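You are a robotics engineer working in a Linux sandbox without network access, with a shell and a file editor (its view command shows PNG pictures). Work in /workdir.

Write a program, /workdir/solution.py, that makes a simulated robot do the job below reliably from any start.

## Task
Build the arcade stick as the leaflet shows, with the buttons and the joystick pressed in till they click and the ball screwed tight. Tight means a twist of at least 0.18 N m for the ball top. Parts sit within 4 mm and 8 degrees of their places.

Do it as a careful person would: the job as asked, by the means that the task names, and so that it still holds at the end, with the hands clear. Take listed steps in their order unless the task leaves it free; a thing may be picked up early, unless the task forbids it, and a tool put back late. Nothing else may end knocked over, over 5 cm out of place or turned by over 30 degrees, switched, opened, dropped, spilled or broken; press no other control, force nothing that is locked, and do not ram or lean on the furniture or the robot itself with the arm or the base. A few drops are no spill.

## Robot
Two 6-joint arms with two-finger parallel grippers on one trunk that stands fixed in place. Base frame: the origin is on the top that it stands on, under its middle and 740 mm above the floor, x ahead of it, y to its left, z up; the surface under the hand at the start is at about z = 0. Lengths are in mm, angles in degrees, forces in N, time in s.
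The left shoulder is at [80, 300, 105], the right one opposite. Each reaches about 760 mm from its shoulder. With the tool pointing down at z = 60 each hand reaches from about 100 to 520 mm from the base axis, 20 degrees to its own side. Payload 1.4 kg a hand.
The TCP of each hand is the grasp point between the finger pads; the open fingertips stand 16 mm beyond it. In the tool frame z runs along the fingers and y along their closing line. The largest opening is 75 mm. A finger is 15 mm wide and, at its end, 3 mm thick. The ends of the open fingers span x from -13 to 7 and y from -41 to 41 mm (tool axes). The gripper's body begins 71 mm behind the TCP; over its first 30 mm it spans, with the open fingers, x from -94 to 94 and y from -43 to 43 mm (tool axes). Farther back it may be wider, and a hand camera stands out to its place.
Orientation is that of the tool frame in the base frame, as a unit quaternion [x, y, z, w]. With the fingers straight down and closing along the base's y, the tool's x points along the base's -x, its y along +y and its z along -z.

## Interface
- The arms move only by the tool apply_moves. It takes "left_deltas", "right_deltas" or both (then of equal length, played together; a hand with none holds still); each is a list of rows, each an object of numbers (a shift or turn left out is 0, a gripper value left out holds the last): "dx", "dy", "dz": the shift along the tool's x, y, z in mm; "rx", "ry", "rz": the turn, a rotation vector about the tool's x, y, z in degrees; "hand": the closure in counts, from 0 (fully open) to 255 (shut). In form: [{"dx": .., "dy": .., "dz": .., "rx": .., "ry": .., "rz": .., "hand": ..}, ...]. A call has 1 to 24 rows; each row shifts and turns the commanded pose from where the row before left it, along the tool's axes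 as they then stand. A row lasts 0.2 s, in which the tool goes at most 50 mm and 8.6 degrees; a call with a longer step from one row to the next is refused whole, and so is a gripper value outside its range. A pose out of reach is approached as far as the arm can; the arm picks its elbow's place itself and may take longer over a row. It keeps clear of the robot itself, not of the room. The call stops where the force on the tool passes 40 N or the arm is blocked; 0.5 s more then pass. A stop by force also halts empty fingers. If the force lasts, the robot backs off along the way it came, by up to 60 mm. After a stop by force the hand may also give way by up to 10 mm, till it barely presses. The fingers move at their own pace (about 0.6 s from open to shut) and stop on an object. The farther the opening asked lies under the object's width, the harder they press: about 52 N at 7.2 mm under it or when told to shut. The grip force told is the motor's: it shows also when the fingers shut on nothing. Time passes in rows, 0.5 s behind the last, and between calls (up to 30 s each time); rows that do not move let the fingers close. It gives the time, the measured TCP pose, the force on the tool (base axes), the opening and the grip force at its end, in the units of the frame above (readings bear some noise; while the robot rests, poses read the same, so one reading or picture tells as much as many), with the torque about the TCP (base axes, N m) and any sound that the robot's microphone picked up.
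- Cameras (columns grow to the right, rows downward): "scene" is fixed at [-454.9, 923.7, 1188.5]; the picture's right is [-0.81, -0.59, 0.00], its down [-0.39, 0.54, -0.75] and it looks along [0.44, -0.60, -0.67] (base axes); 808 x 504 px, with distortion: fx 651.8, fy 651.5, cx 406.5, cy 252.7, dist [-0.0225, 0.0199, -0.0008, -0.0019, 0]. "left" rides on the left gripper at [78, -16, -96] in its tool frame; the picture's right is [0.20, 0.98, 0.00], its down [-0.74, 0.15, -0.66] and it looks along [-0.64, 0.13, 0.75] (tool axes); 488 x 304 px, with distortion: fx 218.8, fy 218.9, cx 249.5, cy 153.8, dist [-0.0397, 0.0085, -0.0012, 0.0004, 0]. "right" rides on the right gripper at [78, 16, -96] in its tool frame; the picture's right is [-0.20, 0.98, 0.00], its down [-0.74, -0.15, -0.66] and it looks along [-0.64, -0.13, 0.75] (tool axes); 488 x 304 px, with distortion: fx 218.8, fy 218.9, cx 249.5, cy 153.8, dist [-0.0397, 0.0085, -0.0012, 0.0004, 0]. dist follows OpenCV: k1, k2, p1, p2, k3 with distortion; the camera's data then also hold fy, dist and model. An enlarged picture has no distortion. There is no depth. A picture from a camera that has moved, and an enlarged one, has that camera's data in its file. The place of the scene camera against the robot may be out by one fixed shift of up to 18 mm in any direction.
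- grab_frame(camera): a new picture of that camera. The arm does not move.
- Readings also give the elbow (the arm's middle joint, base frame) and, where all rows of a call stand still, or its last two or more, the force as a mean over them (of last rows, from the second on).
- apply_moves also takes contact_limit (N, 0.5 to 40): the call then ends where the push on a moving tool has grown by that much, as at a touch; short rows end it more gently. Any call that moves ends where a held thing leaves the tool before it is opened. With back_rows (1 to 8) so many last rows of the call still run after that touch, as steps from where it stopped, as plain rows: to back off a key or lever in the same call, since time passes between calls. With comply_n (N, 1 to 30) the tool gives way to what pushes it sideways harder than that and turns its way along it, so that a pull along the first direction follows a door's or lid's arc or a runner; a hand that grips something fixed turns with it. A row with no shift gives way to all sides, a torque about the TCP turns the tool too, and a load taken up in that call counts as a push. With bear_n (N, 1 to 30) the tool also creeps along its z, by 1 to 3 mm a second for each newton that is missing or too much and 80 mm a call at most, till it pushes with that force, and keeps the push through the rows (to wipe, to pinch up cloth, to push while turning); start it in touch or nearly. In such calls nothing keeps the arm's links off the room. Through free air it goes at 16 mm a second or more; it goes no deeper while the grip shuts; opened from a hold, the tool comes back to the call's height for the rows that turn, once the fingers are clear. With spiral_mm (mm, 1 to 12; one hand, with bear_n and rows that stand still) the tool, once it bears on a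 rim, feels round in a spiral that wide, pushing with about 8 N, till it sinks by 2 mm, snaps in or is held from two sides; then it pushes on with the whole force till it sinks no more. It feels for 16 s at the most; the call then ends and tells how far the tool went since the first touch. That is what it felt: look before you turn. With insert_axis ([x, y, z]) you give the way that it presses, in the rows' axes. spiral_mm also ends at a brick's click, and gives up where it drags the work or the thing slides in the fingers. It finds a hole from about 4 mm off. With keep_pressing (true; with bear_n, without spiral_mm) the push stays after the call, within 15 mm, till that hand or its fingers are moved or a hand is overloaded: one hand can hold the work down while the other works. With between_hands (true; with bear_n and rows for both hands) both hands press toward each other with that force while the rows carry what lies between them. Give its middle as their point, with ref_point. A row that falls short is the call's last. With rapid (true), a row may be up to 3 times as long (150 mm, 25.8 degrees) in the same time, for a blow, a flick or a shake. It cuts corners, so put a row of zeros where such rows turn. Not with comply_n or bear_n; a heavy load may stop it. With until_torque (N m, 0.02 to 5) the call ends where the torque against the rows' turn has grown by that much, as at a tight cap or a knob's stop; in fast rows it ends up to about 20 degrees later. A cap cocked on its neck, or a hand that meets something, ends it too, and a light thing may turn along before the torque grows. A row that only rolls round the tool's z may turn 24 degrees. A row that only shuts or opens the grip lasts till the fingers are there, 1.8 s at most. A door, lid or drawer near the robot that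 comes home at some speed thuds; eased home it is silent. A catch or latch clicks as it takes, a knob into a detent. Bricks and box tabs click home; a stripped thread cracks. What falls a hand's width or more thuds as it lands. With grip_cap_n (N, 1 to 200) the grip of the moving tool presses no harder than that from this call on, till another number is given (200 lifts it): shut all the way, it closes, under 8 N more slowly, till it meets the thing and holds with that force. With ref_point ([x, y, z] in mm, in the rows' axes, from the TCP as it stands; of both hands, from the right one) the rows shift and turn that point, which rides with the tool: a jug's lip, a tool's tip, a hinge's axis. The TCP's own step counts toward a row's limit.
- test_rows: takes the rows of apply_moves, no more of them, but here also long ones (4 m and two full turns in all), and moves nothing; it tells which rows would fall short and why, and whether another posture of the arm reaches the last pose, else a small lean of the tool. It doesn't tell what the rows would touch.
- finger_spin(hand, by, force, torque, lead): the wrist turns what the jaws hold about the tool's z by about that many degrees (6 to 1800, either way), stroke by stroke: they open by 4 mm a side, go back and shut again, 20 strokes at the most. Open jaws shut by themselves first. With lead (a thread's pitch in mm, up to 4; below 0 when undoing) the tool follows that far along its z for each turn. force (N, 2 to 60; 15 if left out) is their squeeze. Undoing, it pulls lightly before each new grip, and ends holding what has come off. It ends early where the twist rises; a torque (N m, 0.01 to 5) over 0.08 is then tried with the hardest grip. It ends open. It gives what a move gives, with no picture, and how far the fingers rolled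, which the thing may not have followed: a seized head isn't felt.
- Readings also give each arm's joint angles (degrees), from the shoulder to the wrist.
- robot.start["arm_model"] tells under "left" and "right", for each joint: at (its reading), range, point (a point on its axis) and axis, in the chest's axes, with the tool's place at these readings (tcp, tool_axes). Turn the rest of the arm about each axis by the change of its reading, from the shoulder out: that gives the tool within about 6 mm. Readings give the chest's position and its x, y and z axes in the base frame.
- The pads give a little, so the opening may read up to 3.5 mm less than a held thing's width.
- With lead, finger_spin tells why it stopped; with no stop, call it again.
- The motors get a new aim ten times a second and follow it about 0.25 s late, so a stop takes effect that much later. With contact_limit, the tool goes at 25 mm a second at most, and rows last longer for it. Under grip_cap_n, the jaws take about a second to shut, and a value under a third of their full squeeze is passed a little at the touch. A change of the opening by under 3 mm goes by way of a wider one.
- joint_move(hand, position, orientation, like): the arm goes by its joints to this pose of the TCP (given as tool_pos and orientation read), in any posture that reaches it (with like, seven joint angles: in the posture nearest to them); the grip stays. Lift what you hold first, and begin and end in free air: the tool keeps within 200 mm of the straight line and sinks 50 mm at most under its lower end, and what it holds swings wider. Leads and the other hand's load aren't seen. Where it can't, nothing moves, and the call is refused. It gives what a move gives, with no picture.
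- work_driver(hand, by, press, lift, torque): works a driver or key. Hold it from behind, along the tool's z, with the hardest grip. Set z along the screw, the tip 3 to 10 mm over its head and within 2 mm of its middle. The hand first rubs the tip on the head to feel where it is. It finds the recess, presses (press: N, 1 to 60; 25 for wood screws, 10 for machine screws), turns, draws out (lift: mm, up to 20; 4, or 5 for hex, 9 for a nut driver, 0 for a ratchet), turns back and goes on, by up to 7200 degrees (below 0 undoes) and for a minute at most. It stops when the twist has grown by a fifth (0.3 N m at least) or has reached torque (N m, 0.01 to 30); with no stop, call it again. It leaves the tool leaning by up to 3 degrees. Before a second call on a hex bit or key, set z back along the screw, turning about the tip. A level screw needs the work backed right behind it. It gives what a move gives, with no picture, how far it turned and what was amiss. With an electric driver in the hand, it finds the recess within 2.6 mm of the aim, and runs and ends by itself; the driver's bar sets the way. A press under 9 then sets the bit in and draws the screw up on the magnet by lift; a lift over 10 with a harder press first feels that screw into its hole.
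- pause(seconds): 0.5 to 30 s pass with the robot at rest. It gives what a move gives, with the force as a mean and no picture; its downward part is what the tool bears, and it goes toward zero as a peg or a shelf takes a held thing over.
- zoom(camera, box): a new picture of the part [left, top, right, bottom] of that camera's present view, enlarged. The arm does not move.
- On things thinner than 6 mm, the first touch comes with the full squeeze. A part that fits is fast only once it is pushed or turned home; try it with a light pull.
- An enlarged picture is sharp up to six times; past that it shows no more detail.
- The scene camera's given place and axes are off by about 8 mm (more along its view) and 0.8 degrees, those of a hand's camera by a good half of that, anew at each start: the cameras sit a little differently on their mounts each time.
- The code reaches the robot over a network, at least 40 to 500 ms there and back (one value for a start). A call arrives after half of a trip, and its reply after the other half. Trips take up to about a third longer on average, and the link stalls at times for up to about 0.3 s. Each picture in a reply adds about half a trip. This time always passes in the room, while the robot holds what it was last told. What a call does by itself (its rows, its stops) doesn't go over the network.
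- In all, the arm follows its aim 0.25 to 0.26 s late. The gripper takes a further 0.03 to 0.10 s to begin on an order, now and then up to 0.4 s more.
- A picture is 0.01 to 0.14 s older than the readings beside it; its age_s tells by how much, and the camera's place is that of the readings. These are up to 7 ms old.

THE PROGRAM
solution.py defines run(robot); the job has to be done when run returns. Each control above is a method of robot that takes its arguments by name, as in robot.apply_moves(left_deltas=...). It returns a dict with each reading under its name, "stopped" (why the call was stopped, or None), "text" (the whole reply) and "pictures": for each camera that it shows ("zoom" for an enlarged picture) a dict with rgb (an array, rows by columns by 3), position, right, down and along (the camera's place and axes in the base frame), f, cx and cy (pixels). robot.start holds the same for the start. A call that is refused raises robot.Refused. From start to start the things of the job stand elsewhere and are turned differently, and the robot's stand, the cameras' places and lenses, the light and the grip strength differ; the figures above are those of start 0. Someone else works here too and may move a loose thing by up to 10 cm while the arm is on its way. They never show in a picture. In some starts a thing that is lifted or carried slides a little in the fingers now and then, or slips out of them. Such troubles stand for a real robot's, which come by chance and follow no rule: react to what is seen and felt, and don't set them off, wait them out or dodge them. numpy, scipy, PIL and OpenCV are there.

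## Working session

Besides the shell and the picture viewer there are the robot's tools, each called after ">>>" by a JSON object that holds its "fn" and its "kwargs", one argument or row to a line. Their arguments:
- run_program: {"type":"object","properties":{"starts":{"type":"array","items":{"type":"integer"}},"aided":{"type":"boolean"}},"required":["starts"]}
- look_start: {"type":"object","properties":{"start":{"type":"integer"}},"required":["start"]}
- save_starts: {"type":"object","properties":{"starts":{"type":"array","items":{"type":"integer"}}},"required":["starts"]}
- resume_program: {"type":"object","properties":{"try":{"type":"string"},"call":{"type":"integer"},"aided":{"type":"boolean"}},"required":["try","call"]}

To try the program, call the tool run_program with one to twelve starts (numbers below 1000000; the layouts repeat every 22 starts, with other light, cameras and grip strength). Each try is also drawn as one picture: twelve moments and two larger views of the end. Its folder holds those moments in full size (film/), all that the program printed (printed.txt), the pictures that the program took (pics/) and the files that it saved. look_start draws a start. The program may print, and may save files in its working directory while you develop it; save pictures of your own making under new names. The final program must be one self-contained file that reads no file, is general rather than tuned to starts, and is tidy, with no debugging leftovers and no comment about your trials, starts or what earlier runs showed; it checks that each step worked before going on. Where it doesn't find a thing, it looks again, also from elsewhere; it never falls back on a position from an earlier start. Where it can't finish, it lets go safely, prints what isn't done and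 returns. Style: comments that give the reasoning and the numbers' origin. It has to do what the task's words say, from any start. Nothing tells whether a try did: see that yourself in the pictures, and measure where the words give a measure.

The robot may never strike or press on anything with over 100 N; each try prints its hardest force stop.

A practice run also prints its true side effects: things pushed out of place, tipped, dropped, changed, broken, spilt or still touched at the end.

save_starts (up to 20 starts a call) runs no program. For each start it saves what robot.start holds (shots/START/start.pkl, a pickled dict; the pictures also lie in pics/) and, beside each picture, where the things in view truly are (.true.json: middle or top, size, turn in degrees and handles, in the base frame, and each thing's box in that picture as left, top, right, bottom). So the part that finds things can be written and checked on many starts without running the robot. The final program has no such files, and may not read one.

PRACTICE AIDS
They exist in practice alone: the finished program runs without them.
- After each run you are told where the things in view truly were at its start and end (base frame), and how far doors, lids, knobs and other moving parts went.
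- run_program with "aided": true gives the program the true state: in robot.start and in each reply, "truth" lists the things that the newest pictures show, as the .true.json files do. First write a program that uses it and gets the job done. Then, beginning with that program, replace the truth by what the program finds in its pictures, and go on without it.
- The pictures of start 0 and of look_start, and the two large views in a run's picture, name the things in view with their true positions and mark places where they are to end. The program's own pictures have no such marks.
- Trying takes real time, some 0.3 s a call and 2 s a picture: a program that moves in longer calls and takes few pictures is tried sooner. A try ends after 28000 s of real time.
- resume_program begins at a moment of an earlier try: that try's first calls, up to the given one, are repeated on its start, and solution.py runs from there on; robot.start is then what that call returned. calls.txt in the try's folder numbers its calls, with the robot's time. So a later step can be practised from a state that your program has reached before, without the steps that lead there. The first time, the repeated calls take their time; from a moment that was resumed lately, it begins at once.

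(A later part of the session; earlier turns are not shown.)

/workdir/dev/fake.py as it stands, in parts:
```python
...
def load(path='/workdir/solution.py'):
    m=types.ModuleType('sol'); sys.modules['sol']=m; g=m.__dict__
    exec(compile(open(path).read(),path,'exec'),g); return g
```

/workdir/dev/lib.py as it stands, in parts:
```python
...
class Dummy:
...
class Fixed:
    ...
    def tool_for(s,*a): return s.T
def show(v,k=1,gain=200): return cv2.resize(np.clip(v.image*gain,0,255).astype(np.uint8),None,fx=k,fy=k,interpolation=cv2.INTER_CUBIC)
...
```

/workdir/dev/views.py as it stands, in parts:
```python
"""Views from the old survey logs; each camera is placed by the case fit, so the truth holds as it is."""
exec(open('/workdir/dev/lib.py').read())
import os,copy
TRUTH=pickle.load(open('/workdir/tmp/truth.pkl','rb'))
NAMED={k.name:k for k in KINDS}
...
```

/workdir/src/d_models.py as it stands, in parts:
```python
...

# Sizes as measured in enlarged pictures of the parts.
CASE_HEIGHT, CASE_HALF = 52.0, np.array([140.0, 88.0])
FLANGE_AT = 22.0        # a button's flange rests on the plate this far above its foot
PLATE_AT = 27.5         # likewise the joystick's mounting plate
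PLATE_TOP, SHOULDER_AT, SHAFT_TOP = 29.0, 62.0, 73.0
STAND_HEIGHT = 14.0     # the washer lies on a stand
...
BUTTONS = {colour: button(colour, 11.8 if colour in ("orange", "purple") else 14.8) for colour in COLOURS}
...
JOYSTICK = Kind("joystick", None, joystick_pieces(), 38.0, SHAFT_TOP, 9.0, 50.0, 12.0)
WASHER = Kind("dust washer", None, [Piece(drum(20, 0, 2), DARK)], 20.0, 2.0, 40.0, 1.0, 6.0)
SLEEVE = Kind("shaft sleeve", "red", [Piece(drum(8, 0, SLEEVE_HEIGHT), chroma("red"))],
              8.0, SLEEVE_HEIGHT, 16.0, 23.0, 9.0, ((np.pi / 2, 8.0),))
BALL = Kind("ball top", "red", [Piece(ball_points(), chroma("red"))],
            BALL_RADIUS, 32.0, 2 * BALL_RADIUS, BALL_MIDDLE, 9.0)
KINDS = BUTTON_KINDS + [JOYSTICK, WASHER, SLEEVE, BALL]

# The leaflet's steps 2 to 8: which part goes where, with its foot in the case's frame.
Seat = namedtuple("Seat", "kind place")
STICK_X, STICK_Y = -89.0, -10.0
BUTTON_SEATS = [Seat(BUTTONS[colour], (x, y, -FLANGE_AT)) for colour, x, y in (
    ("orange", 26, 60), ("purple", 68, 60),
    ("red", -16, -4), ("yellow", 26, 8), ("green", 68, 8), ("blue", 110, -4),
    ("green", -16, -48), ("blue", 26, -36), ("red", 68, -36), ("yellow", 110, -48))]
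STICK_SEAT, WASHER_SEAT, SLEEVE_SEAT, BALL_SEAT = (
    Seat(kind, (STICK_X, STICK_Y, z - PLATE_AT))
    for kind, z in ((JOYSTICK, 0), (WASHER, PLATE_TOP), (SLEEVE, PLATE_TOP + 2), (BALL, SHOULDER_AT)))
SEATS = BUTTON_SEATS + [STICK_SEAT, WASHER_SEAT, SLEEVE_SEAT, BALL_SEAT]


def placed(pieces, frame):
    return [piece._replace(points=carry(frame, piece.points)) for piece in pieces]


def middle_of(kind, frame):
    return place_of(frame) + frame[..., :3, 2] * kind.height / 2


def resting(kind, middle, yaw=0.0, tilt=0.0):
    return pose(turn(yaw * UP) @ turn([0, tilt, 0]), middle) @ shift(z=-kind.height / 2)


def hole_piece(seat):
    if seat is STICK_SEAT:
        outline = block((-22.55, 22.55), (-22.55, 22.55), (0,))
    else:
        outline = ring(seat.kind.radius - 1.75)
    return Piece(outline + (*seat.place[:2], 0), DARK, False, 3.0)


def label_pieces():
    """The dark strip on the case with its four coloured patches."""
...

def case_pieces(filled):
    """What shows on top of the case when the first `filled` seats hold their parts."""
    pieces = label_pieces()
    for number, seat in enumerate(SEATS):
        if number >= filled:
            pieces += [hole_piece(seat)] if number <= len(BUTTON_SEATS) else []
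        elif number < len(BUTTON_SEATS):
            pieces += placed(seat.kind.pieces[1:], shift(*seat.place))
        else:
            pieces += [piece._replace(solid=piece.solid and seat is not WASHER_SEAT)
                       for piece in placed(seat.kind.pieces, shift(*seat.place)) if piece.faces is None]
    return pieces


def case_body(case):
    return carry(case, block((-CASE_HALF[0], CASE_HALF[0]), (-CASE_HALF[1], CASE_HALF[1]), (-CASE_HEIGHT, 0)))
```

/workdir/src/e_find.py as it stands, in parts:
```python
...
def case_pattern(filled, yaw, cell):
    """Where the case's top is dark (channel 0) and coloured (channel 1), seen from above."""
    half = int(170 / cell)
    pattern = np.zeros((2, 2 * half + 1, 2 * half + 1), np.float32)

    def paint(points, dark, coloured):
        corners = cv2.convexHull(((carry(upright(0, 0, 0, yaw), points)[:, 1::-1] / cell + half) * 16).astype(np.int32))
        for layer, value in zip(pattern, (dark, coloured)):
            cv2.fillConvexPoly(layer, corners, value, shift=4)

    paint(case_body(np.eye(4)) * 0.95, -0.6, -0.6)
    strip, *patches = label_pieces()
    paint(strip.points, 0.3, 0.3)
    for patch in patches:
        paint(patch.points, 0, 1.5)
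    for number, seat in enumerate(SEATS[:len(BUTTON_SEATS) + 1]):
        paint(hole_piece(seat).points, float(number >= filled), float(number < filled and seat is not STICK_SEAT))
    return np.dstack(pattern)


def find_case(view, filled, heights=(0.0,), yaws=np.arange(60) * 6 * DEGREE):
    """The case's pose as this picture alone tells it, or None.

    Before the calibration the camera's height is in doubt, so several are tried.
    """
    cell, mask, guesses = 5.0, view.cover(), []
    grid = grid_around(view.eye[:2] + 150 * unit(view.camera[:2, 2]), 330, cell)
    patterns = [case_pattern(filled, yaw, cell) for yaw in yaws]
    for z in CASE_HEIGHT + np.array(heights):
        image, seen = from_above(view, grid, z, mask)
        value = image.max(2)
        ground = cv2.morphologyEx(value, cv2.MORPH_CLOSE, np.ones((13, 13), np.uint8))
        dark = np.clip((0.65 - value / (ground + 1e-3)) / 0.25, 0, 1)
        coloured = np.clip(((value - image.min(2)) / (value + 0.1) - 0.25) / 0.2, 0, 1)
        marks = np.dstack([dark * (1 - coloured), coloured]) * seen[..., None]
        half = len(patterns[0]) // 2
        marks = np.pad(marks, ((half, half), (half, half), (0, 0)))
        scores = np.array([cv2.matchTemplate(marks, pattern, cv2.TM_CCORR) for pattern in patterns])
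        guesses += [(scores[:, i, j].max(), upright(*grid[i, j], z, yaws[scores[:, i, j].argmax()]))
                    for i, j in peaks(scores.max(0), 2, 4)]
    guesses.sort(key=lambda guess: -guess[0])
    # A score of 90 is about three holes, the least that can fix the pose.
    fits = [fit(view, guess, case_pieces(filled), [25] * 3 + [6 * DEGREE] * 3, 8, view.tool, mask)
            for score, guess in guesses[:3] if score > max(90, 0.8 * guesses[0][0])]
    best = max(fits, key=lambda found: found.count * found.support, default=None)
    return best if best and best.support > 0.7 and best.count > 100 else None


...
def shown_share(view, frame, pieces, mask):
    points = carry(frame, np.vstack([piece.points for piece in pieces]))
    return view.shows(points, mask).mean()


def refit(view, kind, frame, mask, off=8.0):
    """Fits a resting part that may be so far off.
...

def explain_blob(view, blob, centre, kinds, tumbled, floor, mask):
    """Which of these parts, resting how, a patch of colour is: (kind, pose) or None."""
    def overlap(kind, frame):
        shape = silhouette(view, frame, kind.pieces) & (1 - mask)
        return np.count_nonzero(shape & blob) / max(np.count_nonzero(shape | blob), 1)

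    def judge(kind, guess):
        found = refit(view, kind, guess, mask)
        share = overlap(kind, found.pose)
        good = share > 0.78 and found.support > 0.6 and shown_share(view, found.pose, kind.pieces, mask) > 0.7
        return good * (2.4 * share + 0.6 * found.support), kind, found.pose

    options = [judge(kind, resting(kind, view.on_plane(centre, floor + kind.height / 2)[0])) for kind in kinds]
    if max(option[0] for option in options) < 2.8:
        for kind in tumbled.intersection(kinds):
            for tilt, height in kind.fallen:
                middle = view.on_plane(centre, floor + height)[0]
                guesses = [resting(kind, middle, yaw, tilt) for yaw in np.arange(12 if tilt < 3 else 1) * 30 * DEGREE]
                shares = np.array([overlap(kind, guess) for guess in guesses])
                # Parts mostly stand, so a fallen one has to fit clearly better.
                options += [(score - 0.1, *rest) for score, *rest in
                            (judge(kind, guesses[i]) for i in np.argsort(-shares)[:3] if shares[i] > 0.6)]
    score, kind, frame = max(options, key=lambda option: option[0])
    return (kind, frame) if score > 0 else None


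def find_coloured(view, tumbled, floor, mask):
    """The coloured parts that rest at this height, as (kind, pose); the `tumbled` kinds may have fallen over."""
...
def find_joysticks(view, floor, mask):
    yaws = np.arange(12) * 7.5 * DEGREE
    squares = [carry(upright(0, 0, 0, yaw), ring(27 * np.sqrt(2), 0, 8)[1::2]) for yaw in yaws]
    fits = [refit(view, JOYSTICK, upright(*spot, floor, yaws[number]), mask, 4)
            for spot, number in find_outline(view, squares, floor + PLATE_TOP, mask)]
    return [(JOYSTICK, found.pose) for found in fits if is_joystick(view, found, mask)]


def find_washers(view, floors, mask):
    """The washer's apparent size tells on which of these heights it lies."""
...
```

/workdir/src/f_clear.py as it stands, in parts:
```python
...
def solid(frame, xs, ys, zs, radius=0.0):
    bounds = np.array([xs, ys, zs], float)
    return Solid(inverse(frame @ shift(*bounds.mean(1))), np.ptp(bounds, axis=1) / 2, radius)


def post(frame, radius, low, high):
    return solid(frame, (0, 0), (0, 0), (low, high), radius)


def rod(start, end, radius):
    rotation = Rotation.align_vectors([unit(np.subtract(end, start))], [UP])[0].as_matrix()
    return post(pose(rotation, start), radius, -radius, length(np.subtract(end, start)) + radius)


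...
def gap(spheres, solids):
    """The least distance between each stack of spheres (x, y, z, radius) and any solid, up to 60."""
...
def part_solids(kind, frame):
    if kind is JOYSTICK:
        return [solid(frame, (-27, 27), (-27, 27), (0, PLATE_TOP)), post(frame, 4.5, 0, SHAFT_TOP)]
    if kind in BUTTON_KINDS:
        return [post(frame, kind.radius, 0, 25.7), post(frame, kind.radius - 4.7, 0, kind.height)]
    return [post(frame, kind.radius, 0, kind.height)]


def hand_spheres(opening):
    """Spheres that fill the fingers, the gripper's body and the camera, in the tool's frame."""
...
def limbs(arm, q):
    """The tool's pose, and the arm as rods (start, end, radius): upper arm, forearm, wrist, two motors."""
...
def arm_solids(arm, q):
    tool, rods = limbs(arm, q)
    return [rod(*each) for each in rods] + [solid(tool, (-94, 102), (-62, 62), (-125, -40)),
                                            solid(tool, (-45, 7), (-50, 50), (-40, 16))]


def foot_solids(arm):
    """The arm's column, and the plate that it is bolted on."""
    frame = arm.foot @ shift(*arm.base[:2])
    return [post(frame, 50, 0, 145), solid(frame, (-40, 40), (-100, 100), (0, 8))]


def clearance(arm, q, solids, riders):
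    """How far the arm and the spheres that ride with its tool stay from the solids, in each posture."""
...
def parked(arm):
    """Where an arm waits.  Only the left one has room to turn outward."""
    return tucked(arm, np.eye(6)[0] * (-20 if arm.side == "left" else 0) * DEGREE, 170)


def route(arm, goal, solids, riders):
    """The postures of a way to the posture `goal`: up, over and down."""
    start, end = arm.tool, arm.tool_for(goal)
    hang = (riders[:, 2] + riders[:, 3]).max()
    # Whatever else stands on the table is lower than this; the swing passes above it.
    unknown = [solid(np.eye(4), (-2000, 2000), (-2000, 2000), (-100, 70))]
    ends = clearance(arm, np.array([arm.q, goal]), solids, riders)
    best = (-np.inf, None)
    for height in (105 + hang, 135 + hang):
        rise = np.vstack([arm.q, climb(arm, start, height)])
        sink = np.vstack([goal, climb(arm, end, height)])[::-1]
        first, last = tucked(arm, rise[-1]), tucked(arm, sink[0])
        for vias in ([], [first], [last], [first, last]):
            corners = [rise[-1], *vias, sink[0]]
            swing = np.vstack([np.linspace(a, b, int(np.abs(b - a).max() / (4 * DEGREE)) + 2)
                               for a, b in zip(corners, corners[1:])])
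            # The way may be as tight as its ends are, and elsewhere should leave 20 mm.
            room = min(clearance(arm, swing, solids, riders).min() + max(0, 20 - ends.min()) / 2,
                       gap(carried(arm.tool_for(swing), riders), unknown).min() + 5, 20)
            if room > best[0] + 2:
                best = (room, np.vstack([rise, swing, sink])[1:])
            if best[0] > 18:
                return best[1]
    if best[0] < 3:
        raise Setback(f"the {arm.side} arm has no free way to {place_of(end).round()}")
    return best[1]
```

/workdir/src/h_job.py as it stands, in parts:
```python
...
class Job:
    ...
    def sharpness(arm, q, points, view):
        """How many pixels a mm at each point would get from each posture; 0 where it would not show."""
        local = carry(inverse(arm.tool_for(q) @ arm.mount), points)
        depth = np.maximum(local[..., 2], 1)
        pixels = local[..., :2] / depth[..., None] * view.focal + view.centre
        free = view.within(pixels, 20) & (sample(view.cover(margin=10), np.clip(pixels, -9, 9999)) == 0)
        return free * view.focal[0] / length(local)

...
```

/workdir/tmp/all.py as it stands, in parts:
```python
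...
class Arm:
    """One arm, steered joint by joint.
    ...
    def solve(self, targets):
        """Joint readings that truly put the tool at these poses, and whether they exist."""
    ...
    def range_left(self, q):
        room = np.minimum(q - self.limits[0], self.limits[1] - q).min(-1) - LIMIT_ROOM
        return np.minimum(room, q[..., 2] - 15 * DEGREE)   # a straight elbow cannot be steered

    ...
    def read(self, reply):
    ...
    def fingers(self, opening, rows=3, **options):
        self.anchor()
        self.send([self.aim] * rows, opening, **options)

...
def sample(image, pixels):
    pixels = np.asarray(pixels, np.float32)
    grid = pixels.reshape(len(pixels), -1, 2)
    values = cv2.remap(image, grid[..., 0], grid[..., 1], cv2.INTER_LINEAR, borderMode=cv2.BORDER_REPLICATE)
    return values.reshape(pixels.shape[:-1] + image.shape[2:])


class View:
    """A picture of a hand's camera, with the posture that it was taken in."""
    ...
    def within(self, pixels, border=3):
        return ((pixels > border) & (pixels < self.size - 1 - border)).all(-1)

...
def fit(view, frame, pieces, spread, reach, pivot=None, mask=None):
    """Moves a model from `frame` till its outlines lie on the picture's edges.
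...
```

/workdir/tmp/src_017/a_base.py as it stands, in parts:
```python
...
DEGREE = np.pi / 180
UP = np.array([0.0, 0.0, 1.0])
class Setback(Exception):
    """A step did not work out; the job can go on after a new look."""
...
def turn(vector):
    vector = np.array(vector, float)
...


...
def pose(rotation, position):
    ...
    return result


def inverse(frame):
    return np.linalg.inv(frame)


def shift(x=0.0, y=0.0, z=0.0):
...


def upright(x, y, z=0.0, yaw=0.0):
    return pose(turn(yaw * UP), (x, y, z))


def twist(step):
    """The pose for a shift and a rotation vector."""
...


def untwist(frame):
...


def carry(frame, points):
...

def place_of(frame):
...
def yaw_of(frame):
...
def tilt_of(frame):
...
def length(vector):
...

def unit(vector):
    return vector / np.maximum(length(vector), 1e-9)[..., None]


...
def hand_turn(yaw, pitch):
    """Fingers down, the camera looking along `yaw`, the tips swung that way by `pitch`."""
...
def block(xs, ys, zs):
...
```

```bash
cd /workdir; cut -c1-190 runs/018_start1/printed.txt | grep -v support | sed -n 18,110p; python3 - <<'E'
import pickle,numpy as np
T=pickle.load(open('tmp/truth.pkl','rb'))
mine=('button','joystick','washer','sleeve','ball')
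for s in range(22):
    t=T[s]; c=[x for x in t if 'case' in x['name']][0]
    P=[x for x in t if any(m in x['name'] for m in mine)]
    O=[x for x in t if x not in P and x is not c]
    p=np.array([x['centre'][:2] for x in P])
    d=min([(np.hypot(*(np.array(o['centre'][:2])-q)).round(),o['name'],o['foot_top_z'],o.get('size')) for o in O for q in p],default=None,key=lambda a:a[0])
    D=np.linalg.norm(p[:,None]-p,axis=2)+np.eye(len(p))*999
    print(s,len(P),c['centre'][:2],c['yaw'],'x',p[:,0].min(),p[:,0].max(),'y',p[:,1].min(),p[:,1].max(),'far',np.linalg.norm(p-c['centre'][:2],axis=1).max().round(),'apart',D.min().round(),d)
E
```

```text
      true  shaft sleeve [313.0, 62.0, 103.0] 108.0 3 [87.0, 119.0]
 754.5 [421] rubbed [ 0.94  0.86 29.48  2.61 -3.88 -0.14] F [-0.8  1.   2.9]
 757.4 [422] rubbed [ 0.97  0.69 29.47  2.6  -3.87 -0.15] F [-1.2  0.3  4.8]
 760.3 [423] rubbed [ 0.92  0.69 29.46  2.59 -3.87 -0.15] F [0.  0.1 4.5]
 763.2 [424] rubbed [ 0.86  0.68 29.45  2.6  -3.86 -0.06] F [-1.4  1.5  3.6]
 766.3 [425] rubbed [ 0.86  0.67 29.45  2.63 -3.84 -0.08] F [0.9 0.1 6.6]
 769.2 [426] rubbed [ 0.74  0.79 29.44  2.63 -3.84 -0.07] F [-0.5  0.7  5.4]
      true  arcade stick case [325.0, -27.0, 26.0] -89.0 0 [0.0, 52.0]
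      true  shaft sleeve [314.0, 62.0, 103.0] 109.0 3 [87.0, 119.0]
 771.3 [428] down [ 0.44  1.09 29.38  2.14 -3.1   0.09] F [ 2.8 -2.2  5.2]
      true let go arcade stick case [325.0, -27.0, 26.0] -89.0 0 [0.0, 52.0]
      true let go shaft sleeve [314.0, 61.0, 72.0] 114.0 0 [56.0, 87.0]
--- ball top left
 790.5 [438] seen [-0.31  1.89 16.04  0.08  0.4   0.36] F [ 2.9 -1.4 -0.1]
 793.8 [440] trimmed [ 0.77  0.99 14.95 -0.24  0.41  0.3 ] F [-1.74  1.57 -0.66]
 796.3 [442] sunk [0.61 1.06 4.4  0.2  2.15 0.49] F [-2.07  1.31  0.53]
      true  arcade stick case [325.0, -27.0, 26.0] -89.0 0 [0.0, 52.0]
      true  ball top [314.0, 61.0, 109.0] -29.0 0 [93.0, 125.0]
      true  arcade stick case [325.0, -27.0, 26.0] -89.0 0 [0.0, 52.0]
      true  ball top [314.0, 61.0, 109.0] -29.0 0 [93.0, 125.0]
      true let go arcade stick case [325.0, -27.0, 26.0] -89.0 0 [0.0, 52.0]
      true let go ball top [314.0, 61.0, 109.0] -29.0 0 [93.0, 125.0]
pitch 0 240
pitch 6 230
pitch 12 225
pitch 18 215
pitch 26 195
pitch 34 185
pitch 42 175
 804.8 [447] start [   0.64   -1.89    0.99    0.      0.   -102.35] T [ 0.06  0.01 -0.01] lag [ 0.3  -1.19  1.21 -0.71 -0.54  0.79] open 51.1 F [ 2.5 -1.7  1.2]
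 816.4 [450] turned [ 1.91  1.62 -0.5   0.    0.   23.95] T [-0.2  -0.14  0.05] lag [-0.19 -1.32  1.08 -0.72  0.36 -1.18] open 32.6 F [ 0.1 -0.1 -0.6]
      true  arcade stick case [325.0, -27.0, 26.0] -89.0 0 [0.0, 52.0]
      true  ball top [314.0, 61.0, 108.0] 98.0 0 [92.0, 124.0]
 831.6 [454] start [   0.94   -0.06    0.72    0.      0.   -101.9 ] T [ 0.01  0.04 -0.02] lag [ 0.5  -1.05  0.97 -0.63 -0.41  0.69] open 57.6 F [ 3.3 -1.2  0.3]
 843.5 [457] turned [ 1.33  1.46 -0.29  0.    0.   23.58] T [-0.13 -0.05  0.06] lag [-0.28 -1.09  0.83 -0.57  0.34 -0.9 ] open 32.8 F [ 1.5 -2.2  1.1]
      true  arcade stick case [325.0, -27.0, 26.0] -89.0 0 [0.0, 52.0]
      true  ball top [314.0, 61.0, 108.0] -138.0 0 [92.0, 124.0]
 858.6 [461] start [   0.94   -0.3     0.34    0.      0.   -102.18] T [-0.01 -0.01  0.  ] lag [ 0.48 -1.27  1.2  -0.91 -0.42  0.86] open 57.8 F [ 2.9 -2.1  1.2]
 870.5 [464] turned [ 0.86  1.28 -0.57  0.    0.   23.52] T [-0.16 -0.08  0.07] lag [-0.28 -0.69  0.27 -0.04  0.42 -0.86] open 33.2 F [-0.2 -2.5 -0.3]
      true  arcade stick case [325.0, -27.0, 26.0] -89.0 0 [0.0, 52.0]
      true  ball top [314.0, 61.0, 107.0] -13.0 0 [91.0, 123.0]
 885.7 [468] start [   0.05    0.49    0.45    0.      0.   -102.23] T [ 0.05 -0.01 -0.05] lag [ 0.63 -0.97  0.83 -0.61 -0.41  0.94] open 58.2 F [ 2.5 -0.8  1.3]
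 897.8 [471] turned [ 0.34  1.16 -0.93  0.    0.   23.46] T [-0.18 -0.07  0.1 ] lag [-0.29 -0.52 -0.01  0.2   0.64 -0.8 ] open 33.5 F [-0.9 -2.1  0.5]
      true  arcade stick case [325.0, -27.0, 26.0] -89.0 0 [0.0, 52.0]
      true  ball top [314.0, 61.0, 106.0] 112.0 0 [90.0, 122.0]
 913.1 [475] start [   0.8     2.85   -0.58    0.      0.   -102.12] T [ 0.01  0.02 -0.03] lag [ 0.87 -0.84  0.53 -0.37  0.32  1.03] open 57.5 F [ 1.9 -1.1  1.9]
 925.1 [478] turned [-1.77  0.1  -1.69  0.    0.   23.66] T [0.08 0.04 0.01] lag [-0.04 -0.8   0.38 -0.32  0.84 -0.75] open 33.4 F [ 1.9 -2.7  0.8]
      true  arcade stick case [325.0, -27.0, 26.0] -89.0 0 [0.0, 52.0]
      true  ball top [314.0, 61.0, 106.0] -123.0 0 [90.0, 122.0]
 940.3 [482] start [   2.19    3.44    0.16    0.      0.   -102.17] T [-0.01  0.01 -0.02] lag [ 1.09 -0.85  0.67 -0.38  0.29  1.22] open 58.3 F [ 1.5 -0.6  0.7]
 952.3 [485] turned [-2.35 -0.17 -1.08  0.    0.   24.08] T [-0.14 -0.06  0.03] lag [-0.14 -0.83  0.57 -0.49  0.88 -1.28] open 33.1 F [-0.1 -3.3  0.1]
      true  arcade stick case [325.0, -27.0, 26.0] -89.0 0 [0.0, 52.0]
      true  ball top [314.0, 61.0, 105.0] 4.0 0 [89.0, 121.0]
 967.6 [489] start [   2.79    3.43    0.25    0.      0.   -101.74] T [0.04 0.03 0.02] lag [ 1.14 -0.84  0.66 -0.33  0.3   0.95] open 58.0 F [ 2.2 -1.6  0.6]
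 979.5 [492] turned [-2.07 -0.17 -0.32  0.    0.   23.98] T [-0.14 -0.1   0.09] lag [-0.04 -0.79  0.7  -0.6   1.   -1.07] open 32.8 F [-1.7 -2.7  1.2]
      true  arcade stick case [325.0, -27.0, 26.0] -89.0 0 [0.0, 52.0]
      true  ball top [314.0, 61.0, 104.0] 130.0 0 [88.0, 120.0]
 994.8 [496] start [   4.08    3.37    0.66    0.      0.   -102.01] T [-0.03  0.08 -0.02] lag [ 1.23 -1.11  1.06 -0.63  0.3   1.31] open 57.7 F [ 3.2 -1.1  0.6]
1006.7 [499] turned [-2.09  0.04  0.26  0.    0.   23.99] T [-0.15 -0.09  0.04] lag [ 0.02 -0.6   0.6  -0.53  1.08 -1.03] open 33.1 F [-0.3 -1.7  1.9]
      true  arcade stick case [325.0, -27.0, 26.0] -89.0 0 [0.0, 52.0]
      true  ball top [314.0, 61.0, 104.0] -105.0 0 [88.0, 120.0]
1022.0 [503] start [   4.62    3.5     1.14    0.      0.   -101.55] T [ 0.02  0.05 -0.03] lag [ 1.3  -1.16  1.21 -0.84  0.3   1.12] open 58.1 F [ 3.  -1.2  0.2]
1033.9 [506] turned [-2.41 -0.18 -0.56  0.    0.   23.78] T [-0.1  -0.09  0.06] lag [ 0.1  -0.79  0.71 -0.7   1.35 -0.73] open 33.4 F [-0.7 -2.8  0.6]
      true  arcade stick case [326.0, -27.0, 26.0] -89.0 0 [0.0, 52.0]
      true  ball top [314.0, 61.0, 103.0] 19.0 0 [87.0, 119.0]
1049.3 [510] start [   4.68    3.63    1.23    0.      0.   -101.52] T [-0.03  0.04 -0.04] lag [ 1.3  -1.11  1.14 -0.76  0.37  1.15] open 58.3 F [ 3.1 -1.3  1.4]
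   [512] apply_moves: stopped in row 23 (left hand): the held thing left the tool; the commanded pose is now the measured one
Traceback (most recent call last):
  File "solution.py", line 1528, in run
    screw(job, arm, home)
    ~~~~~^^^^^^^^^^^^^^^^
  File "solution.py", line 1500, in screw
    arm.follow(q, 36.0, free=False); show('turned')
    ~~~~~~~~~~^^^^^^^^^^^^^^^^^^^^^
  File "solution.py", line 346, in follow
    self.send([self.aim] * wait + aims + aims[-1:], opening, **options)
    ~~~~~~~~~^^^^^^^^^^^^^^^^^^^^^^^^^^^^^^^^^^^^^^^^^^^^^^^^^^^^^^^^^^
  File "solution.py", line 319, in send
    raise Setback(f"the {self.side} arm was stopped: {reply['stopped']}")
<run_path>.Setback: the left arm was stopped: stopped in row 23 (left hand): the held thing left the tool; the commanded pose is now the measured one
0 13 [324.0, -23.0] -91.0 x 74.0 478.0 y -408.0 240.0 far 385.0 apart 54.0 (np.float64(83.0), 'boot stick', [5.0, 52.0], [18.0, 8.0, 47.0])
1 14 [325.0, -27.0] -89.0 x 113.0 488.0 y -356.0 199.0 far 344.0 apart 63.0 (np.float64(154.0), 'boot stick', [5.0, 52.0], [18.0, 8.0, 47.0])
2 14 [345.0, 23.0] -91.0 x 121.0 487.0 y -350.0 305.0 far 374.0 apart 72.0 (np.float64(163.0), 'boot stick', [5.0, 52.0], [18.0, 8.0, 47.0])
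3 14 [349.0, -82.0] 178.0 x 138.0 536.0 y -392.0 231.0 far 325.0 apart 63.0 (np.float64(101.0), 'boot stick', [5.0, 52.0], [18.0, 8.0, 47.0])
4 13 [218.0, -34.0] -177.0 x 90.0 581.0 y -355.0 167.0 far 485.0 apart 57.0 (np.float64(169.0), 'boot stick', [5.0, 52.0], [18.0, 8.0, 47.0])
5 14 [322.0, -38.0] -84.0 x 122.0 475.0 y -352.0 252.0 far 326.0 apart 62.0 (np.float64(135.0), 'boot stick', [5.0, 52.0], [18.0, 8.0, 47.0])
6 14 [311.0, -255.0] -96.0 x 121.0 501.0 y -601.0 61.0 far 369.0 apart 72.0 (np.float64(139.0), 'memory module', [10.0, 46.0], [7.0, 133.0, 36.0])
7 13 [328.0, -21.0] -90.0 x 81.0 497.0 y -338.0 221.0 far 324.0 apart 60.0 (np.float64(98.0), 'boot stick', [5.0, 52.0], [18.0, 8.0, 47.0])
8 14 [302.0, -241.0] -108.0 x 60.0 557.0 y -615.0 54.0 far 392.0 apart 62.0 (np.float64(177.0), 'memory module', [10.0, 46.0], [7.0, 133.0, 36.0])
9 14 [281.0, -290.0] -1.0 x 112.0 577.0 y -569.0 22.0 far 359.0 apart 63.0 (np.float64(211.0), 'memory module', [10.0, 46.0], [7.0, 133.0, 36.0])
10 14 [330.0, -40.0] -90.0 x 132.0 469.0 y -401.0 232.0 far 364.0 apart 69.0 (np.float64(107.0), 'boot stick', [5.0, 52.0], [18.0, 8.0, 47.0])
11 14 [298.0, -147.0] -178.0 x 136.0 510.0 y -519.0 145.0 far 399.0 apart 64.0 (np.float64(151.0), 'memory module', [10.0, 46.0], [7.0, 133.0, 36.0])
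12 12 [225.0, -13.0] 165.0 x 200.0 497.0 y -314.0 310.0 far 422.0 apart 77.0 (np.float64(102.0), 'boot stick', [5.0, 52.0], [18.0, 8.0, 47.0])
13 14 [342.0, -178.0] -92.0 x 89.0 499.0 y -520.0 150.0 far 342.0 apart 59.0 (np.float64(181.0), 'memory module', [10.0, 46.0], [7.0, 133.0, 36.0])
14 13 [270.0, 23.0] -90.0 x 120.0 530.0 y -378.0 292.0 far 401.0 apart 60.0 (np.float64(92.0), 'boot stick', [5.0, 52.0], [18.0, 8.0, 47.0])
15 14 [330.0, -40.0] -90.0 x 125.0 485.0 y -399.0 225.0 far 368.0 apart 66.0 (np.float64(107.0), 'boot stick', [5.0, 52.0], [18.0, 8.0, 47.0])
16 13 [330.0, -40.0] -90.0 x 115.0 495.0 y -434.0 205.0 far 398.0 apart 65.0 (np.float64(129.0), 'boot stick', [5.0, 52.0], [18.0, 8.0, 47.0])
17 14 [326.0, -242.0] -90.0 x 138.0 467.0 y -587.0 58.0 far 350.0 apart 62.0 (np.float64(188.0), 'memory module', [10.0, 46.0], [7.0, 133.0, 36.0])
18 14 [330.0, -440.0] -90.0 x 102.0 500.0 y -791.0 -137.0 far 376.0 apart 62.0 (np.float64(517.0), 'processor cooler', [0.0, 43.0], [52.0, 104.0, 42.0])
19 13 [331.0, -52.0] -89.0 x 104.0 576.0 y -322.0 242.0 far 383.0 apart 57.0 (np.float64(199.0), 'boot stick', [5.0, 52.0], [18.0, 8.0, 47.0])
20 14 [337.0, -145.0] -88.0 x 86.0 579.0 y -484.0 153.0 far 345.0 apart 62.0 (np.float64(187.0), 'memory module', [10.0, 46.0], [7.0, 133.0, 36.0])
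21 14 [287.0, 14.0] 6.0 x 17.0 503.0 y -417.0 277.0 far 431.0 apart 67.0 (np.float64(69.0), 'boot stick', [5.0, 52.0], [18.0, 8.0, 47.0])
```

```bash
cd /workdir; cp -r src tmp/src_019
python3 - <<'E'
import re
p='src/d_models.py'; s=open(p).read()
old=s[s.index("# The leaflet's steps 2 to 8"):s.index("def placed(")]
new='''# The leaflet's steps 2 to 8: which part goes where, with its foot in the case's frame.
# On the way there, so far above that place, it meets its hole or the stud (`entry`), the fit
# gets close (`rim`), and the hand has to stop (`stop`).
Seat = namedtuple("Seat", "kind place entry rim stop")
BUTTON_SEATS = [Seat(BUTTONS[colour], (x, y, -FLANGE_AT), FLANGE_AT, FLANGE_AT, 10.5) for colour, x, y in (
    ("orange", 26, 60), ("purple", 68, 60),
    ("red", -16, -4), ("yellow", 26, 8), ("green", 68, 8), ("blue", 110, -4),
    ("green", -16, -48), ("blue", 26, -36), ("red", 68, -36), ("yellow", 110, -48))]
STICK_SEAT = Seat(JOYSTICK, (-89, -10, -PLATE_AT), PLATE_AT, PLATE_AT, 2.0)


def seat_on_shaft(kind, foot, rim, stop):
    return Seat(kind, (*STICK_SEAT.place[:2], foot - PLATE_AT), SHAFT_TOP - foot, rim - foot, stop - foot)


# The washer and the sleeve slide down by themselves once they are over the shaft's shoulder.
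WASHER_SEAT = seat_on_shaft(WASHER, PLATE_TOP, SHOULDER_AT, SHOULDER_AT - 1)
SLEEVE_SEAT = seat_on_shaft(SLEEVE, PLATE_TOP + WASHER.height, SHOULDER_AT, SHOULDER_AT - 1)
BALL_SEAT = seat_on_shaft(BALL, SHOULDER_AT, SHAFT_TOP, SHOULDER_AT + 2)
SNAP_SEATS = BUTTON_SEATS + [STICK_SEAT]
SEATS = SNAP_SEATS + [WASHER_SEAT, SLEEVE_SEAT, BALL_SEAT]


'''
s=s.replace(old,new)
old=s[s.index("def case_pieces("):s.index("def case_body(")]
new='''def seated_pieces(seat):
    """What shows of a part in its seat, in the part's frame."""
    if seat in BUTTON_SEATS:
        return seat.kind.pieces[1:]
    return [piece._replace(solid=piece.solid and seat is not WASHER_SEAT)
            for piece in seat.kind.pieces if piece.faces is None]


def case_pieces(filled):
    """What shows on top of the case when the first `filled` seats hold their parts."""
    pieces = label_pieces() + [hole_piece(seat) for seat in SNAP_SEATS[filled:]]
    for seat in SEATS[:filled]:
        pieces += placed(seated_pieces(seat), shift(*seat.place))
    return pieces


'''
s=s.replace(old,new)
open(p,'w').write(s)

p='src/e_find.py'; s=open(p).read()
s=s.replace("enumerate(SEATS[:len(BUTTON_SEATS) + 1])","enumerate(SNAP_SEATS)")
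s=s.replace('''def find_case(view, filled, heights=(0.0,), yaws=np.arange(60) * 6 * DEGREE):''','''def find_case(view, filled, mask, heights=(0.0,)):''')
s=s.replace("cell, mask, guesses = 5.0, view.cover(), []","cell, yaws, guesses = 5.0, np.arange(60) * 6 * DEGREE, []")
s=s.replace('''def explain_blob(''','''def sight_load(view, kind, held, off):
    """Fits the part between the fingers.  They centre it, but it can slide and swing between the pads."""
    pivot = pose(view.tool[:3, :3], place_of(view.tool @ held @ shift(z=kind.grip)))
    spread = [2, 0.5, 2, 1 * DEGREE, 3 * DEGREE, 2 * DEGREE if kind is JOYSTICK else 1e-4]

    def attempt(step):
        guess = pivot @ twist(step) @ inverse(pivot) @ view.tool @ held
        return fit(view, guess, kind.pieces, spread, off * view.sharpness(place_of(pivot)), pivot)

    found = attempt(np.zeros(6))
    if found.support < 0.75:
        slid = block((-5, 0, 5), (0,), (-3, 3, 9), (0,), np.array([-15, 0, 15]) * DEGREE, (0,))
        found = max(found, *map(attempt, slid), key=lambda each: each.support)
    return found


def explain_blob(''')
open(p,'w').write(s)

p='src/f_clear.py'; s=open(p).read()
s=s.replace("for height in (105 + hang, 135 + hang):","for height in (92 + hang, 125 + hang):")
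s=s.replace('''def foot_solids(arm):''','''def arm_bodies(arm, q):
    """The arm as convex bodies, for what it hides in a picture."""
    tool, rods = limbs(arm, q)
    cube = block(*[(-1, 1)] * 3)
    return [np.vstack([start + radius * cube, end + radius * cube]) for start, end, radius in rods] + [
        carry(tool, block((-94, 102), (-62, 62), (-125, 16)))]


def foot_solids(arm):''')
open(p,'w').write(s)

p='src/a_base.py'; s=open(p).read()
s=s.replace('''    return pose(turn(yaw * UP), (x, y, z))''','''    return pose(turn(np.multiply.outer(yaw, UP)), np.stack(np.broadcast_arrays(x, y, z), -1))''')
s=s.replace('''def unit(vector):''','''def apart(first, second):
    """The level distance between two points."""
    return length((first - second)[..., :2])


def unit(vector):''')
open(p,'w').write(s)
E
cat > src/g_bench.py <<'E'
# ---------------------------------------------------------------- what is known of the bench

# From this many pixels a mm on, a picture tells a red button from the ball and a standing
# part from a fallen one.
SURE = 0.9


@dataclass(eq=False)
class Part:
    """A loose part, and how sharp the picture was that it is known from."""
    kind: Kind
    frame: np.ndarray
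    sharpness: float

    @property
    def middle(self):
        return middle_of(self.kind, self.frame)

    @property
    def bodies(self):
        return [carry(self.frame, piece.points) for piece in self.kind.pieces]


class Bench:
    def __init__(self, arms):
        self.arms = arms
        self.case, self.case_known = None, False
        self.filled = 0         # so many seats hold their parts, fastened or not
        self.loose = []
        self.stands = []        # where the washer's stand is, once that is known
        self.tumbled = set()    # the kinds of which a part has fallen
        # Spots of the table, and for each the chance that a part there is still unnoticed.
        self.spots = block(np.arange(0, 641, 40), np.arange(-880, 481, 40), (15,))
        self.unnoticed = np.ones(len(self.spots))
        # The wall is at least a hand's width beyond the right arm and where its hand starts.
        self.wall = min(-445.0, arms[1].tool[1, 3] - 70)

    def other(self, arm):
        return self.arms[1 - self.arms.index(arm)]

    def parts(self, kind):
        return [part for part in self.loose if part.kind is kind]

    def complete(self):
        wanted = [seat.kind for seat in SEATS[self.filled:]]
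        return all(len(self.parts(kind)) == wanted.count(kind) for kind in KINDS)

    def seated(self):
        return [Part(seat.kind, self.case @ shift(*seat.place), SURE) for seat in SEATS[:self.filled]]

    # ---- room

    def solids(self, arm, farthest, without=None):
        """All that this arm has to keep clear of on a way out to x = `farthest`, the other arm parked."""
        other, big = self.other(arm), 2000
        sides = [part.middle[1] for part in self.loose]
        self.wall = min([self.wall] + [side - 62 for side in sides])
        # The leaflets lean back by 35 degrees behind the parts, and at least 480 mm out.
        leaflets = pose(turn([0, 35 * DEGREE, 0]), (max(480, farthest + 25), 0, 0))
        found = arm_solids(other, parked(other)) + foot_solids(other) + [
            solid(leaflets, (0, big), (-big, big), (0, 290)),
            solid(np.eye(4), (-big, big), (-big, self.wall), (-big, big)),
            post(np.eye(4), 50, 0, 48), rod((0, 0, 30), (-164, 0, 534), 24)]   # the mast between the arms
        found += [post(frame, WASHER.radius, 0, STAND_HEIGHT) for frame in self.stands]
        if self.case is not None:
            found.append(solid(self.case, *np.outer(CASE_HALF, (-1, 1)), (-CASE_HEIGHT, 0)))
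            for part in self.loose + self.seated():
                found += part_solids(part.kind, part.frame) if part is not without else []
        return found

    def free_spots(self, kind, without=None):
        """Spots of the table that were seen and have room for this part and the fingers."""
        solids = self.solids(self.arms[0], 0, without) + foot_solids(self.arms[0])
        room = gap(np.pad(self.spots, ((0, 0), (0, 1)))[:, None], solids)
        return self.spots[(room > min(kind.radius + 28, 59)) & (self.unnoticed < 0.3) & (self.spots[:, 0] > 120)]

    # ---- what a look would show

    def sharpness(self, arm, q, points):
        """How many pixels a mm at each point would get from each posture; 0 where it would not show."""
        view, cameras = View(arm.link.start["pictures"][arm.side], arm), arm.tool_for(q) @ arm.mount
        local = carry(inverse(cameras), points)
        pixels = local[..., :2] / np.maximum(local[..., 2:], 1) * view.focal + view.centre
        shown = view.within(pixels, 20) & (sample(view.cover(margin=10), np.clip(pixels, -9, 9999)) == 0)
        if self.case is not None:
            eyes = place_of(cameras)[:, None]
            crossing = points + (eyes - points) * (CASE_HEIGHT - points[:, 2:]) / (eyes[..., 2:] - points[:, 2:])
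            for point in (points, crossing):
                shown &= (points[:, 2] >= CASE_HEIGHT) | (np.abs(carry(inverse(self.case), point)[..., :2]) > CASE_HALF).any(-1)
        return shown * view.focal[0] / length(local)

    def chances(self, arm, q):
        """The chance that a look from each posture notices a part at each spot."""
        return 0.7 * np.clip((self.sharpness(arm, q, self.spots) - 0.35) / 0.35, 0, 1)

    def gains(self, arm, q):
        """How much a look from each posture promises.  The parts are laid out within half a metre of the case."""
        likely = self.unnoticed * np.exp(-(apart(self.spots, place_of(self.case)) / 450) ** 4)
        doubtful = np.reshape([part.middle for part in self.loose if part.sharpness < SURE], (-1, 3))
        extra = (self.sharpness(arm, q, doubtful) > 0.5).sum(1) if len(doubtful) else 0
        return self.chances(arm, q) @ likely + 1.5 * extra

    def expect_near(self, point, spread):
        self.unnoticed = np.maximum(self.unnoticed, 4 * np.exp(-0.5 * (apart(self.spots, point) / spread) ** 2))

    def lose(self, kind, point):
        self.tumbled.add(kind)
        self.expect_near(point, 110)

    # ---- what a look has shown

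    def cover(self, view, *bodies):
        other = self.other(view.arm)
        return view.cover(arm_bodies(other, parked(other)) + list(bodies))

    def sight_case(self, view, mask, off=5.0):
        """The case's pose as this picture shows it, or None.  A case that has been moved is followed."""
        pieces, scale = case_pieces(self.filled), view.focal[0] / max(130, view.eye[2])
        found = fit(view, self.case, pieces, [off] * 3 + [0.6 * DEGREE] * 3, max(2, off * scale), view.tool, mask)
        clear = shown_share(view, self.case, pieces, mask) > 0.3 and view.sharpness(place_of(self.case)) > 0.55
        if found.support < 0.7 or found.count < 80:
            if not clear:
                return None
            found = find_case(view, self.filled, mask)
            if not found:
                self.case_known = False
                return None
        seen = upright(*found.pose[:2, 3], CASE_HEIGHT, yaw_of(found.pose))
        moved = untwist(inverse(self.case) @ seen)
        if clear:
            self.case_known = True
            if length(moved[:2]) > 5 or abs(moved[5]) > 1.5 * DEGREE:
                print("dev: case moved", moved * [1, 1, 1, 57, 57, 57], found.support, found.count)  # dev
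                self.case = seen
        return found.pose

    def detect(self, view):
        """The loose parts in this picture, as (kind, pose)."""
        wanted = {seat.kind for seat in SEATS[self.filled:]}
        seated = [body for part in self.seated() for body in part.bodies]
        levels = [(0.0, [case_body(self.case)])]
        if self.tumbled & wanted:
            levels.append((CASE_HEIGHT, [carry(self.case, piece.points) for piece in label_pieces()[1:]]))
        found = []
        for floor, hiding in levels:
            mask = self.cover(view, *seated, *hiding)
            here = find_coloured(view, self.tumbled, floor, mask)
            here += find_joysticks(view, floor, mask) if JOYSTICK in wanted else []
            here += find_washers(view, (floor,) if floor else (0, STAND_HEIGHT), mask) if WASHER in wanted else []
            for kind, frame in here:
                on_case = (np.abs((inverse(self.case) @ frame)[:2, 3]) < CASE_HALF).all()
                if kind in (self.tumbled & wanted if floor else wanted) and on_case == bool(floor):
                    found.append((kind, frame))
        return found

    def recheck(self, view, part):
        """A known part that this picture hasn't turned up: it is fitted anew, or forgotten if it is gone."""
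        nearer = [other for other in self.loose + self.seated()
                  if length(other.middle - view.eye) < length(part.middle - view.eye) - 15]
        hiding = [body for other in nearer for body in other.bodies]
        mask = self.cover(view, *hiding, *([case_body(self.case)] if part.middle[2] < CASE_HEIGHT else []))
        if view.sharpness(part.middle) > SURE and shown_share(view, part.frame, part.kind.pieces, mask) > 0.75:
            found = refit(view, part.kind, part.frame, mask, 6)
            if found.support > 0.6:
                part.frame, part.sharpness = found.pose, view.sharpness(part.middle)
            else:
                print("dev: gone", part.kind.name, part.middle, found.support)  # dev
                self.loose.remove(part)
                self.expect_near(part.middle, 70)

    def take_in(self, view):
        """Brings what is known up to date with a picture."""
        self.sight_case(view, self.cover(view))
        if not self.case_known:
            return
        found = [Part(kind, frame, view.sharpness(place_of(frame))) for kind, frame in self.detect(view)]
        for part in list(self.loose):
            if all(apart(part.middle, new.middle) > 22 for new in found):
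                self.recheck(view, part)
        for new in found:
            same = [part for part in self.loose if apart(part.middle, new.middle) <= 22]
            if all(new.sharpness > min(part.sharpness, SURE) for part in same):
                self.loose = [part for part in self.loose if part not in same] + [new]
                if new.kind is WASHER and abs(new.frame[2, 3] - STAND_HEIGHT) < 1:
                    self.stands = [new.frame @ shift(z=-STAND_HEIGHT)]
E
cat > src/h_plan.py <<'E'
# ---------------------------------------------------------------- choosing grips

YAWS = np.arange(24) * 15 * DEGREE
PITCHES = np.array([0, 6, 12, 18, 26, 34, 42]) * DEGREE
# A leaning hand reaches farther, but sees and presses less well.
LEANING_COSTS = (PITCHES / (14 * DEGREE)) ** 2
STOPOVER_COST = 5.0
Plan = namedtuple("Plan", "cost arm part tool direct")


def grips_on(kind, frame, yaws=YAWS):
    """The tool's poses, by pitch and yaw, that hold an upright part standing at `frame`."""
    rotation = hand_turn(yaws + yaw_of(frame)[..., None, None], PITCHES[:, None])
    point = place_of(frame)[..., None, None, :] + kind.grip * UP
    return pose(rotation, point - rotation[..., 2] * (16 - kind.below))


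def pose_costs(bench, arm, tools, rises, opening, without=None):
    """How bad each pose of the tool is, taken at these heights above itself; infinite where it won't do."""
    q, found = arm.solve(np.array([shift(z=rise) @ tools for rise in rises]))
    costs, usable = np.full(tools.shape[:-2], np.inf), found.all(0)
    if usable.any():
        solids = bench.solids(arm, place_of(tools)[..., 0].min(), without)
        room = clearance(arm, q[:, usable], solids, hand_spheres(opening)).min(0)
        slack = arm.range_left(q[:, usable]).min(0)
        # Little room, a joint near its end, a far turned wrist and a nearly straight elbow all count.
        costs[usable] = (np.where(room > 1, 4 * np.exp(-room / 5), np.inf) + np.exp(-slack / (3 * DEGREE))
                         + 0.1 * q[0, usable, 5] ** 2 + 4 * np.exp(-q[0, usable, 2] / (20 * DEGREE)))
    return costs


def taking_costs(bench, arm, kind, tools, without):
    return pose_costs(bench, arm, tools, (0, 25), kind.width + 18, without)


def seating_costs(bench, arm, seat, tools):
    """The costs of bringing a part into its seat; the tools' last axis runs through YAWS."""
    costs = pose_costs(bench, arm, tools, (seat.stop, seat.entry + 8), seat.kind.width + 7)
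    if seat is BALL_SEAT:
        # Before it may be let go, the ball has to be turned on by a good third of a turn.
        costs = np.max([np.roll(costs, steps, -1) for steps in range(10)], 0)
    return costs


def seat_grips(bench, seat):
    return grips_on(seat.kind, bench.case @ shift(*seat.place))


def stopovers(bench, arms, seat, without=None):
    """Places to set a part down, what going on from each to its seat costs, and each arm's costs there."""
    spots = bench.free_spots(seat.kind, without)
    reaches = np.array([apart(spots, arm.base) for arm in arms])
    spots = spots[((reaches > 200) & (reaches < 460)).any(0)]
    spots = spots[np.argsort(apart(spots, place_of(bench.case)))][:72:3]
    frames = upright(spots[:, 0], spots[:, 1], 0, np.zeros(len(spots)))
    onward, there = np.full(len(spots), np.inf), {}
    for arm in arms:
        there[arm] = taking_costs(bench, arm, seat.kind, grips_on(seat.kind, frames, YAWS[::2]), without).min(-1)
        seating = seating_costs(bench, arm, seat, seat_grips(bench, seat)).min(-1) + LEANING_COSTS
        onward = np.minimum(onward, (there[arm] + seating).min(-1))
    return frames, onward, there


def plan(bench, arms, seat):
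    """Which arm takes which part how, and whether it can bring it straight to the seat."""
    kind, plans, takes = seat.kind, [], []

    def choose(arm, part, tools, costs, direct):
        best = np.unravel_index(costs.argmin(), costs.shape)
        plans.append(Plan(costs[best], arm, part, tools[best], direct))

    # Round parts go in turned any way, the joystick by quarter turns: every sixth of YAWS.
    classes = 6 if kind is JOYSTICK else 1
    for arm in arms:
        seating = seating_costs(bench, arm, seat, seat_grips(bench, seat))
        seating = np.tile(seating.reshape(len(PITCHES), -1, classes).min(1), len(YAWS) // classes)
        for part in bench.parts(kind):
            tools = grips_on(kind, part.frame)
            costs = taking_costs(bench, arm, kind, tools, part)
            takes.append((arm, part, tools, costs))
            choose(arm, part, tools, costs + seating + LEANING_COSTS[:, None], True)
    if min(each.cost for each in plans) > STOPOVER_COST + 3:
        _, onward, there = stopovers(bench, arms, seat)
        for arm, part, tools, costs in takes:
            rest = (there[arm] + onward[:, None]).min(0, initial=np.inf) + STOPOVER_COST + LEANING_COSTS / 4
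            choose(arm, part, tools, costs + rest[:, None], False)
    best = min(plans, key=lambda each: each.cost)
    if best.cost == np.inf:
        raise Setback(f"no grip brings the {kind.name} to its seat")
    return best
E
mv src/h_job.py tmp/h_job_old.py
cat > tmp/plans.py <<'E'
exec(open('/workdir/dev/lib.py').read())
TRUTH=pickle.load(open('/workdir/tmp/truth.pkl','rb'))
NAMED={k.name:k for k in KINDS}
def kind_of(t): return NAMED.get(t['name'].replace('arcade ','').replace('small ','').replace(' unit',''))
def setup(s):
    st=pickle.load(open(f'/workdir/shots/{s}/start.pkl','rb'))
    arms=[Arm(Dummy(st),x) for x in('left','right')]
    b=Bench(arms); T=TRUTH[s]; c=[t for t in T if 'case' in t['name']][0]
    b.case=upright(*c['centre'][:2],52,c['yaw']*DEGREE); b.unnoticed*=0
    b.loose=[Part(kind_of(t),upright(*t['centre'][:2],14*(kind_of(t) is WASHER),t['yaw']*DEGREE),1) for t in T if kind_of(t)]
    return arms,b
if __name__=='__main__':
  for s in map(int,sys.argv[1:]) if sys.argv[1:] else range(22):
    arms,b=setup(s); out=[]; t0=time.time()
    for seat in SEATS:
        if not b.parts(seat.kind): out.append('-'); b.filled+=1; continue
        try:
            p=plan(b,arms,seat); b.loose.remove(p.part)
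            out.append('%s%s%.0f/%.0f'%(p.arm.side[0],'' if p.direct else '*',p.cost,180-tilt_of(p.tool)/DEGREE))
        except Setback as e: out.append('NONE'+str(b.parts(seat.kind)[0].middle[:2].round()))
        b.filled+=1
    print(s,' '.join(out),'%.0fs'%(time.time()-t0),flush=True)
E
(python3 tmp/plans.py 0 2 4 6 8 10 12 14 16 18 20 > tmp/p0.txt 2>&1 &  python3 tmp/plans.py 1 3 5 7 9 11 13 15 17 19 21 > tmp/p1.txt 2>&1; wait); sleep 5; sort -n tmp/p0.txt tmp/p1.txt
```

```text
0 - r3/6 r3/0 r3/0 r2/0 r2/0 r2/0 r2/0 r4/12 r4/0 l1/0 l1/0 l1/6 l2/12 3s
1 r3/0 l5/18 r4/12 r2/0 r2/0 r2/0 r2/0 r4/12 r5/18 r2/0 l1/6 l0/0 l2/6 l1/6 3s
2 l3/0 r3/0 r3/0 r3/0 r2/0 r4/12 r3/0 l5/18 r2/0 r2/0 l1/0 l1/6 l1/6 l0/0 3s
3 l5/18 l5/18 r2/0 r2/0 r2/0 r2/0 r4/12 r3/0 r3/0 l2/0 r4/26 r1/12 r3/18 r4/18 3s
4 l5/18 l3/0 r2/0 r2/0 r2/0 r2/0 r2/0 r4/0 r3/0 r5/18 l1/6 l1/6 l2/12 - 3s
5 l4/12 l6/18 r2/0 r2/0 r2/0 r2/0 r4/12 r3/0 r2/0 r4/12 l1/0 l0/0 r2/12 l1/6 3s
6 r3/0 r3/0 r4/12 r2/0 r2/0 r3/0 r7/26 r3/0 r4/12 r3/0 r0/0 r0/0 r2/0 r6/26 2s
7 l4/12 - r3/0 r2/0 r2/0 r2/0 r4/12 r2/0 r2/0 l5/12 l1/0 l0/0 l2/12 l1/6 3s
8 r3/0 r3/0 r2/0 r2/0 r7/26 r2/0 r7/26 r4/12 r7/26 r2/0 r1/0 r0/0 r1/0 r0/0 2s
9 r3/0 r2/0 r2/0 r2/0 r4/12 r2/0 r7/26 r2/0 r2/0 r7/26 r1/0 r0/0 r1/6 r1/0 2s
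10 r3/0 r4/12 r2/0 l3/0 r2/0 r2/0 r4/0 r2/0 r2/0 r4/12 l1/6 l1/0 r2/12 l2/12 3s
11 r5/18 r2/0 r2/0 r2/0 r2/0 r2/0 r3/6 r2/0 r4/12 r4/12 r1/0 r1/6 r5/26 l*7/18 4s
12 l4/12 l2/0 r2/0 r2/0 r3/0 r2/0 - r2/0 l4/12 - l1/6 l1/6 l2/12 l2/12 2s
13 r3/0 r3/0 r4/12 r2/0 r2/0 r2/0 r2/0 r4/12 r7/26 r2/0 r1/0 r1/6 r1/6 r1/6 2s
14 l4/12 r3/0 r2/0 r2/0 r2/0 r2/0 r3/0 r4/12 r2/0 r2/0 l0/0 - l1/0 l0/0 3s
15 l5/18 r4/12 r2/0 r2/0 r2/0 r3/0 r2/0 r4/12 r2/0 r2/0 l1/0 l1/0 l1/6 l1/6 3s
16 - l7/26 r4/12 r2/0 r2/0 r3/0 r2/0 r3/0 r5/0 r2/0 l1/0 l1/0 l2/12 l1/6 2s
17 r3/0 r2/0 r3/0 r2/0 r2/0 r2/0 r4/12 r2/0 r7/26 r2/0 r0/0 r0/0 r2/12 r1/0 2s
18 r4/12 r4/12 r2/0 r2/0 r5/18 r2/0 r*9/34 r*10/42 r2/0 r3/0 r0/0 r0/0 r2/12 r0/0 4s
19 r3/0 l7/26 r2/0 r2/0 r2/0 r4/12 r2/0 r4/12 r4/12 r2/0 l1/0 - l1/6 l1/6 3s
20 r2/0 r3/0 r4/12 r2/0 r2/0 r2/0 r2/0 r5/18 r4/12 r7/26 r1/0 r1/6 r2/6 r3/18 3s
21 l2/0 l4/12 r2/0 r3/0 r3/0 r3/0 r4/12 r3/0 r3/0 r5/18 l0/0 l0/0 l2/12 l1/0 3s
```

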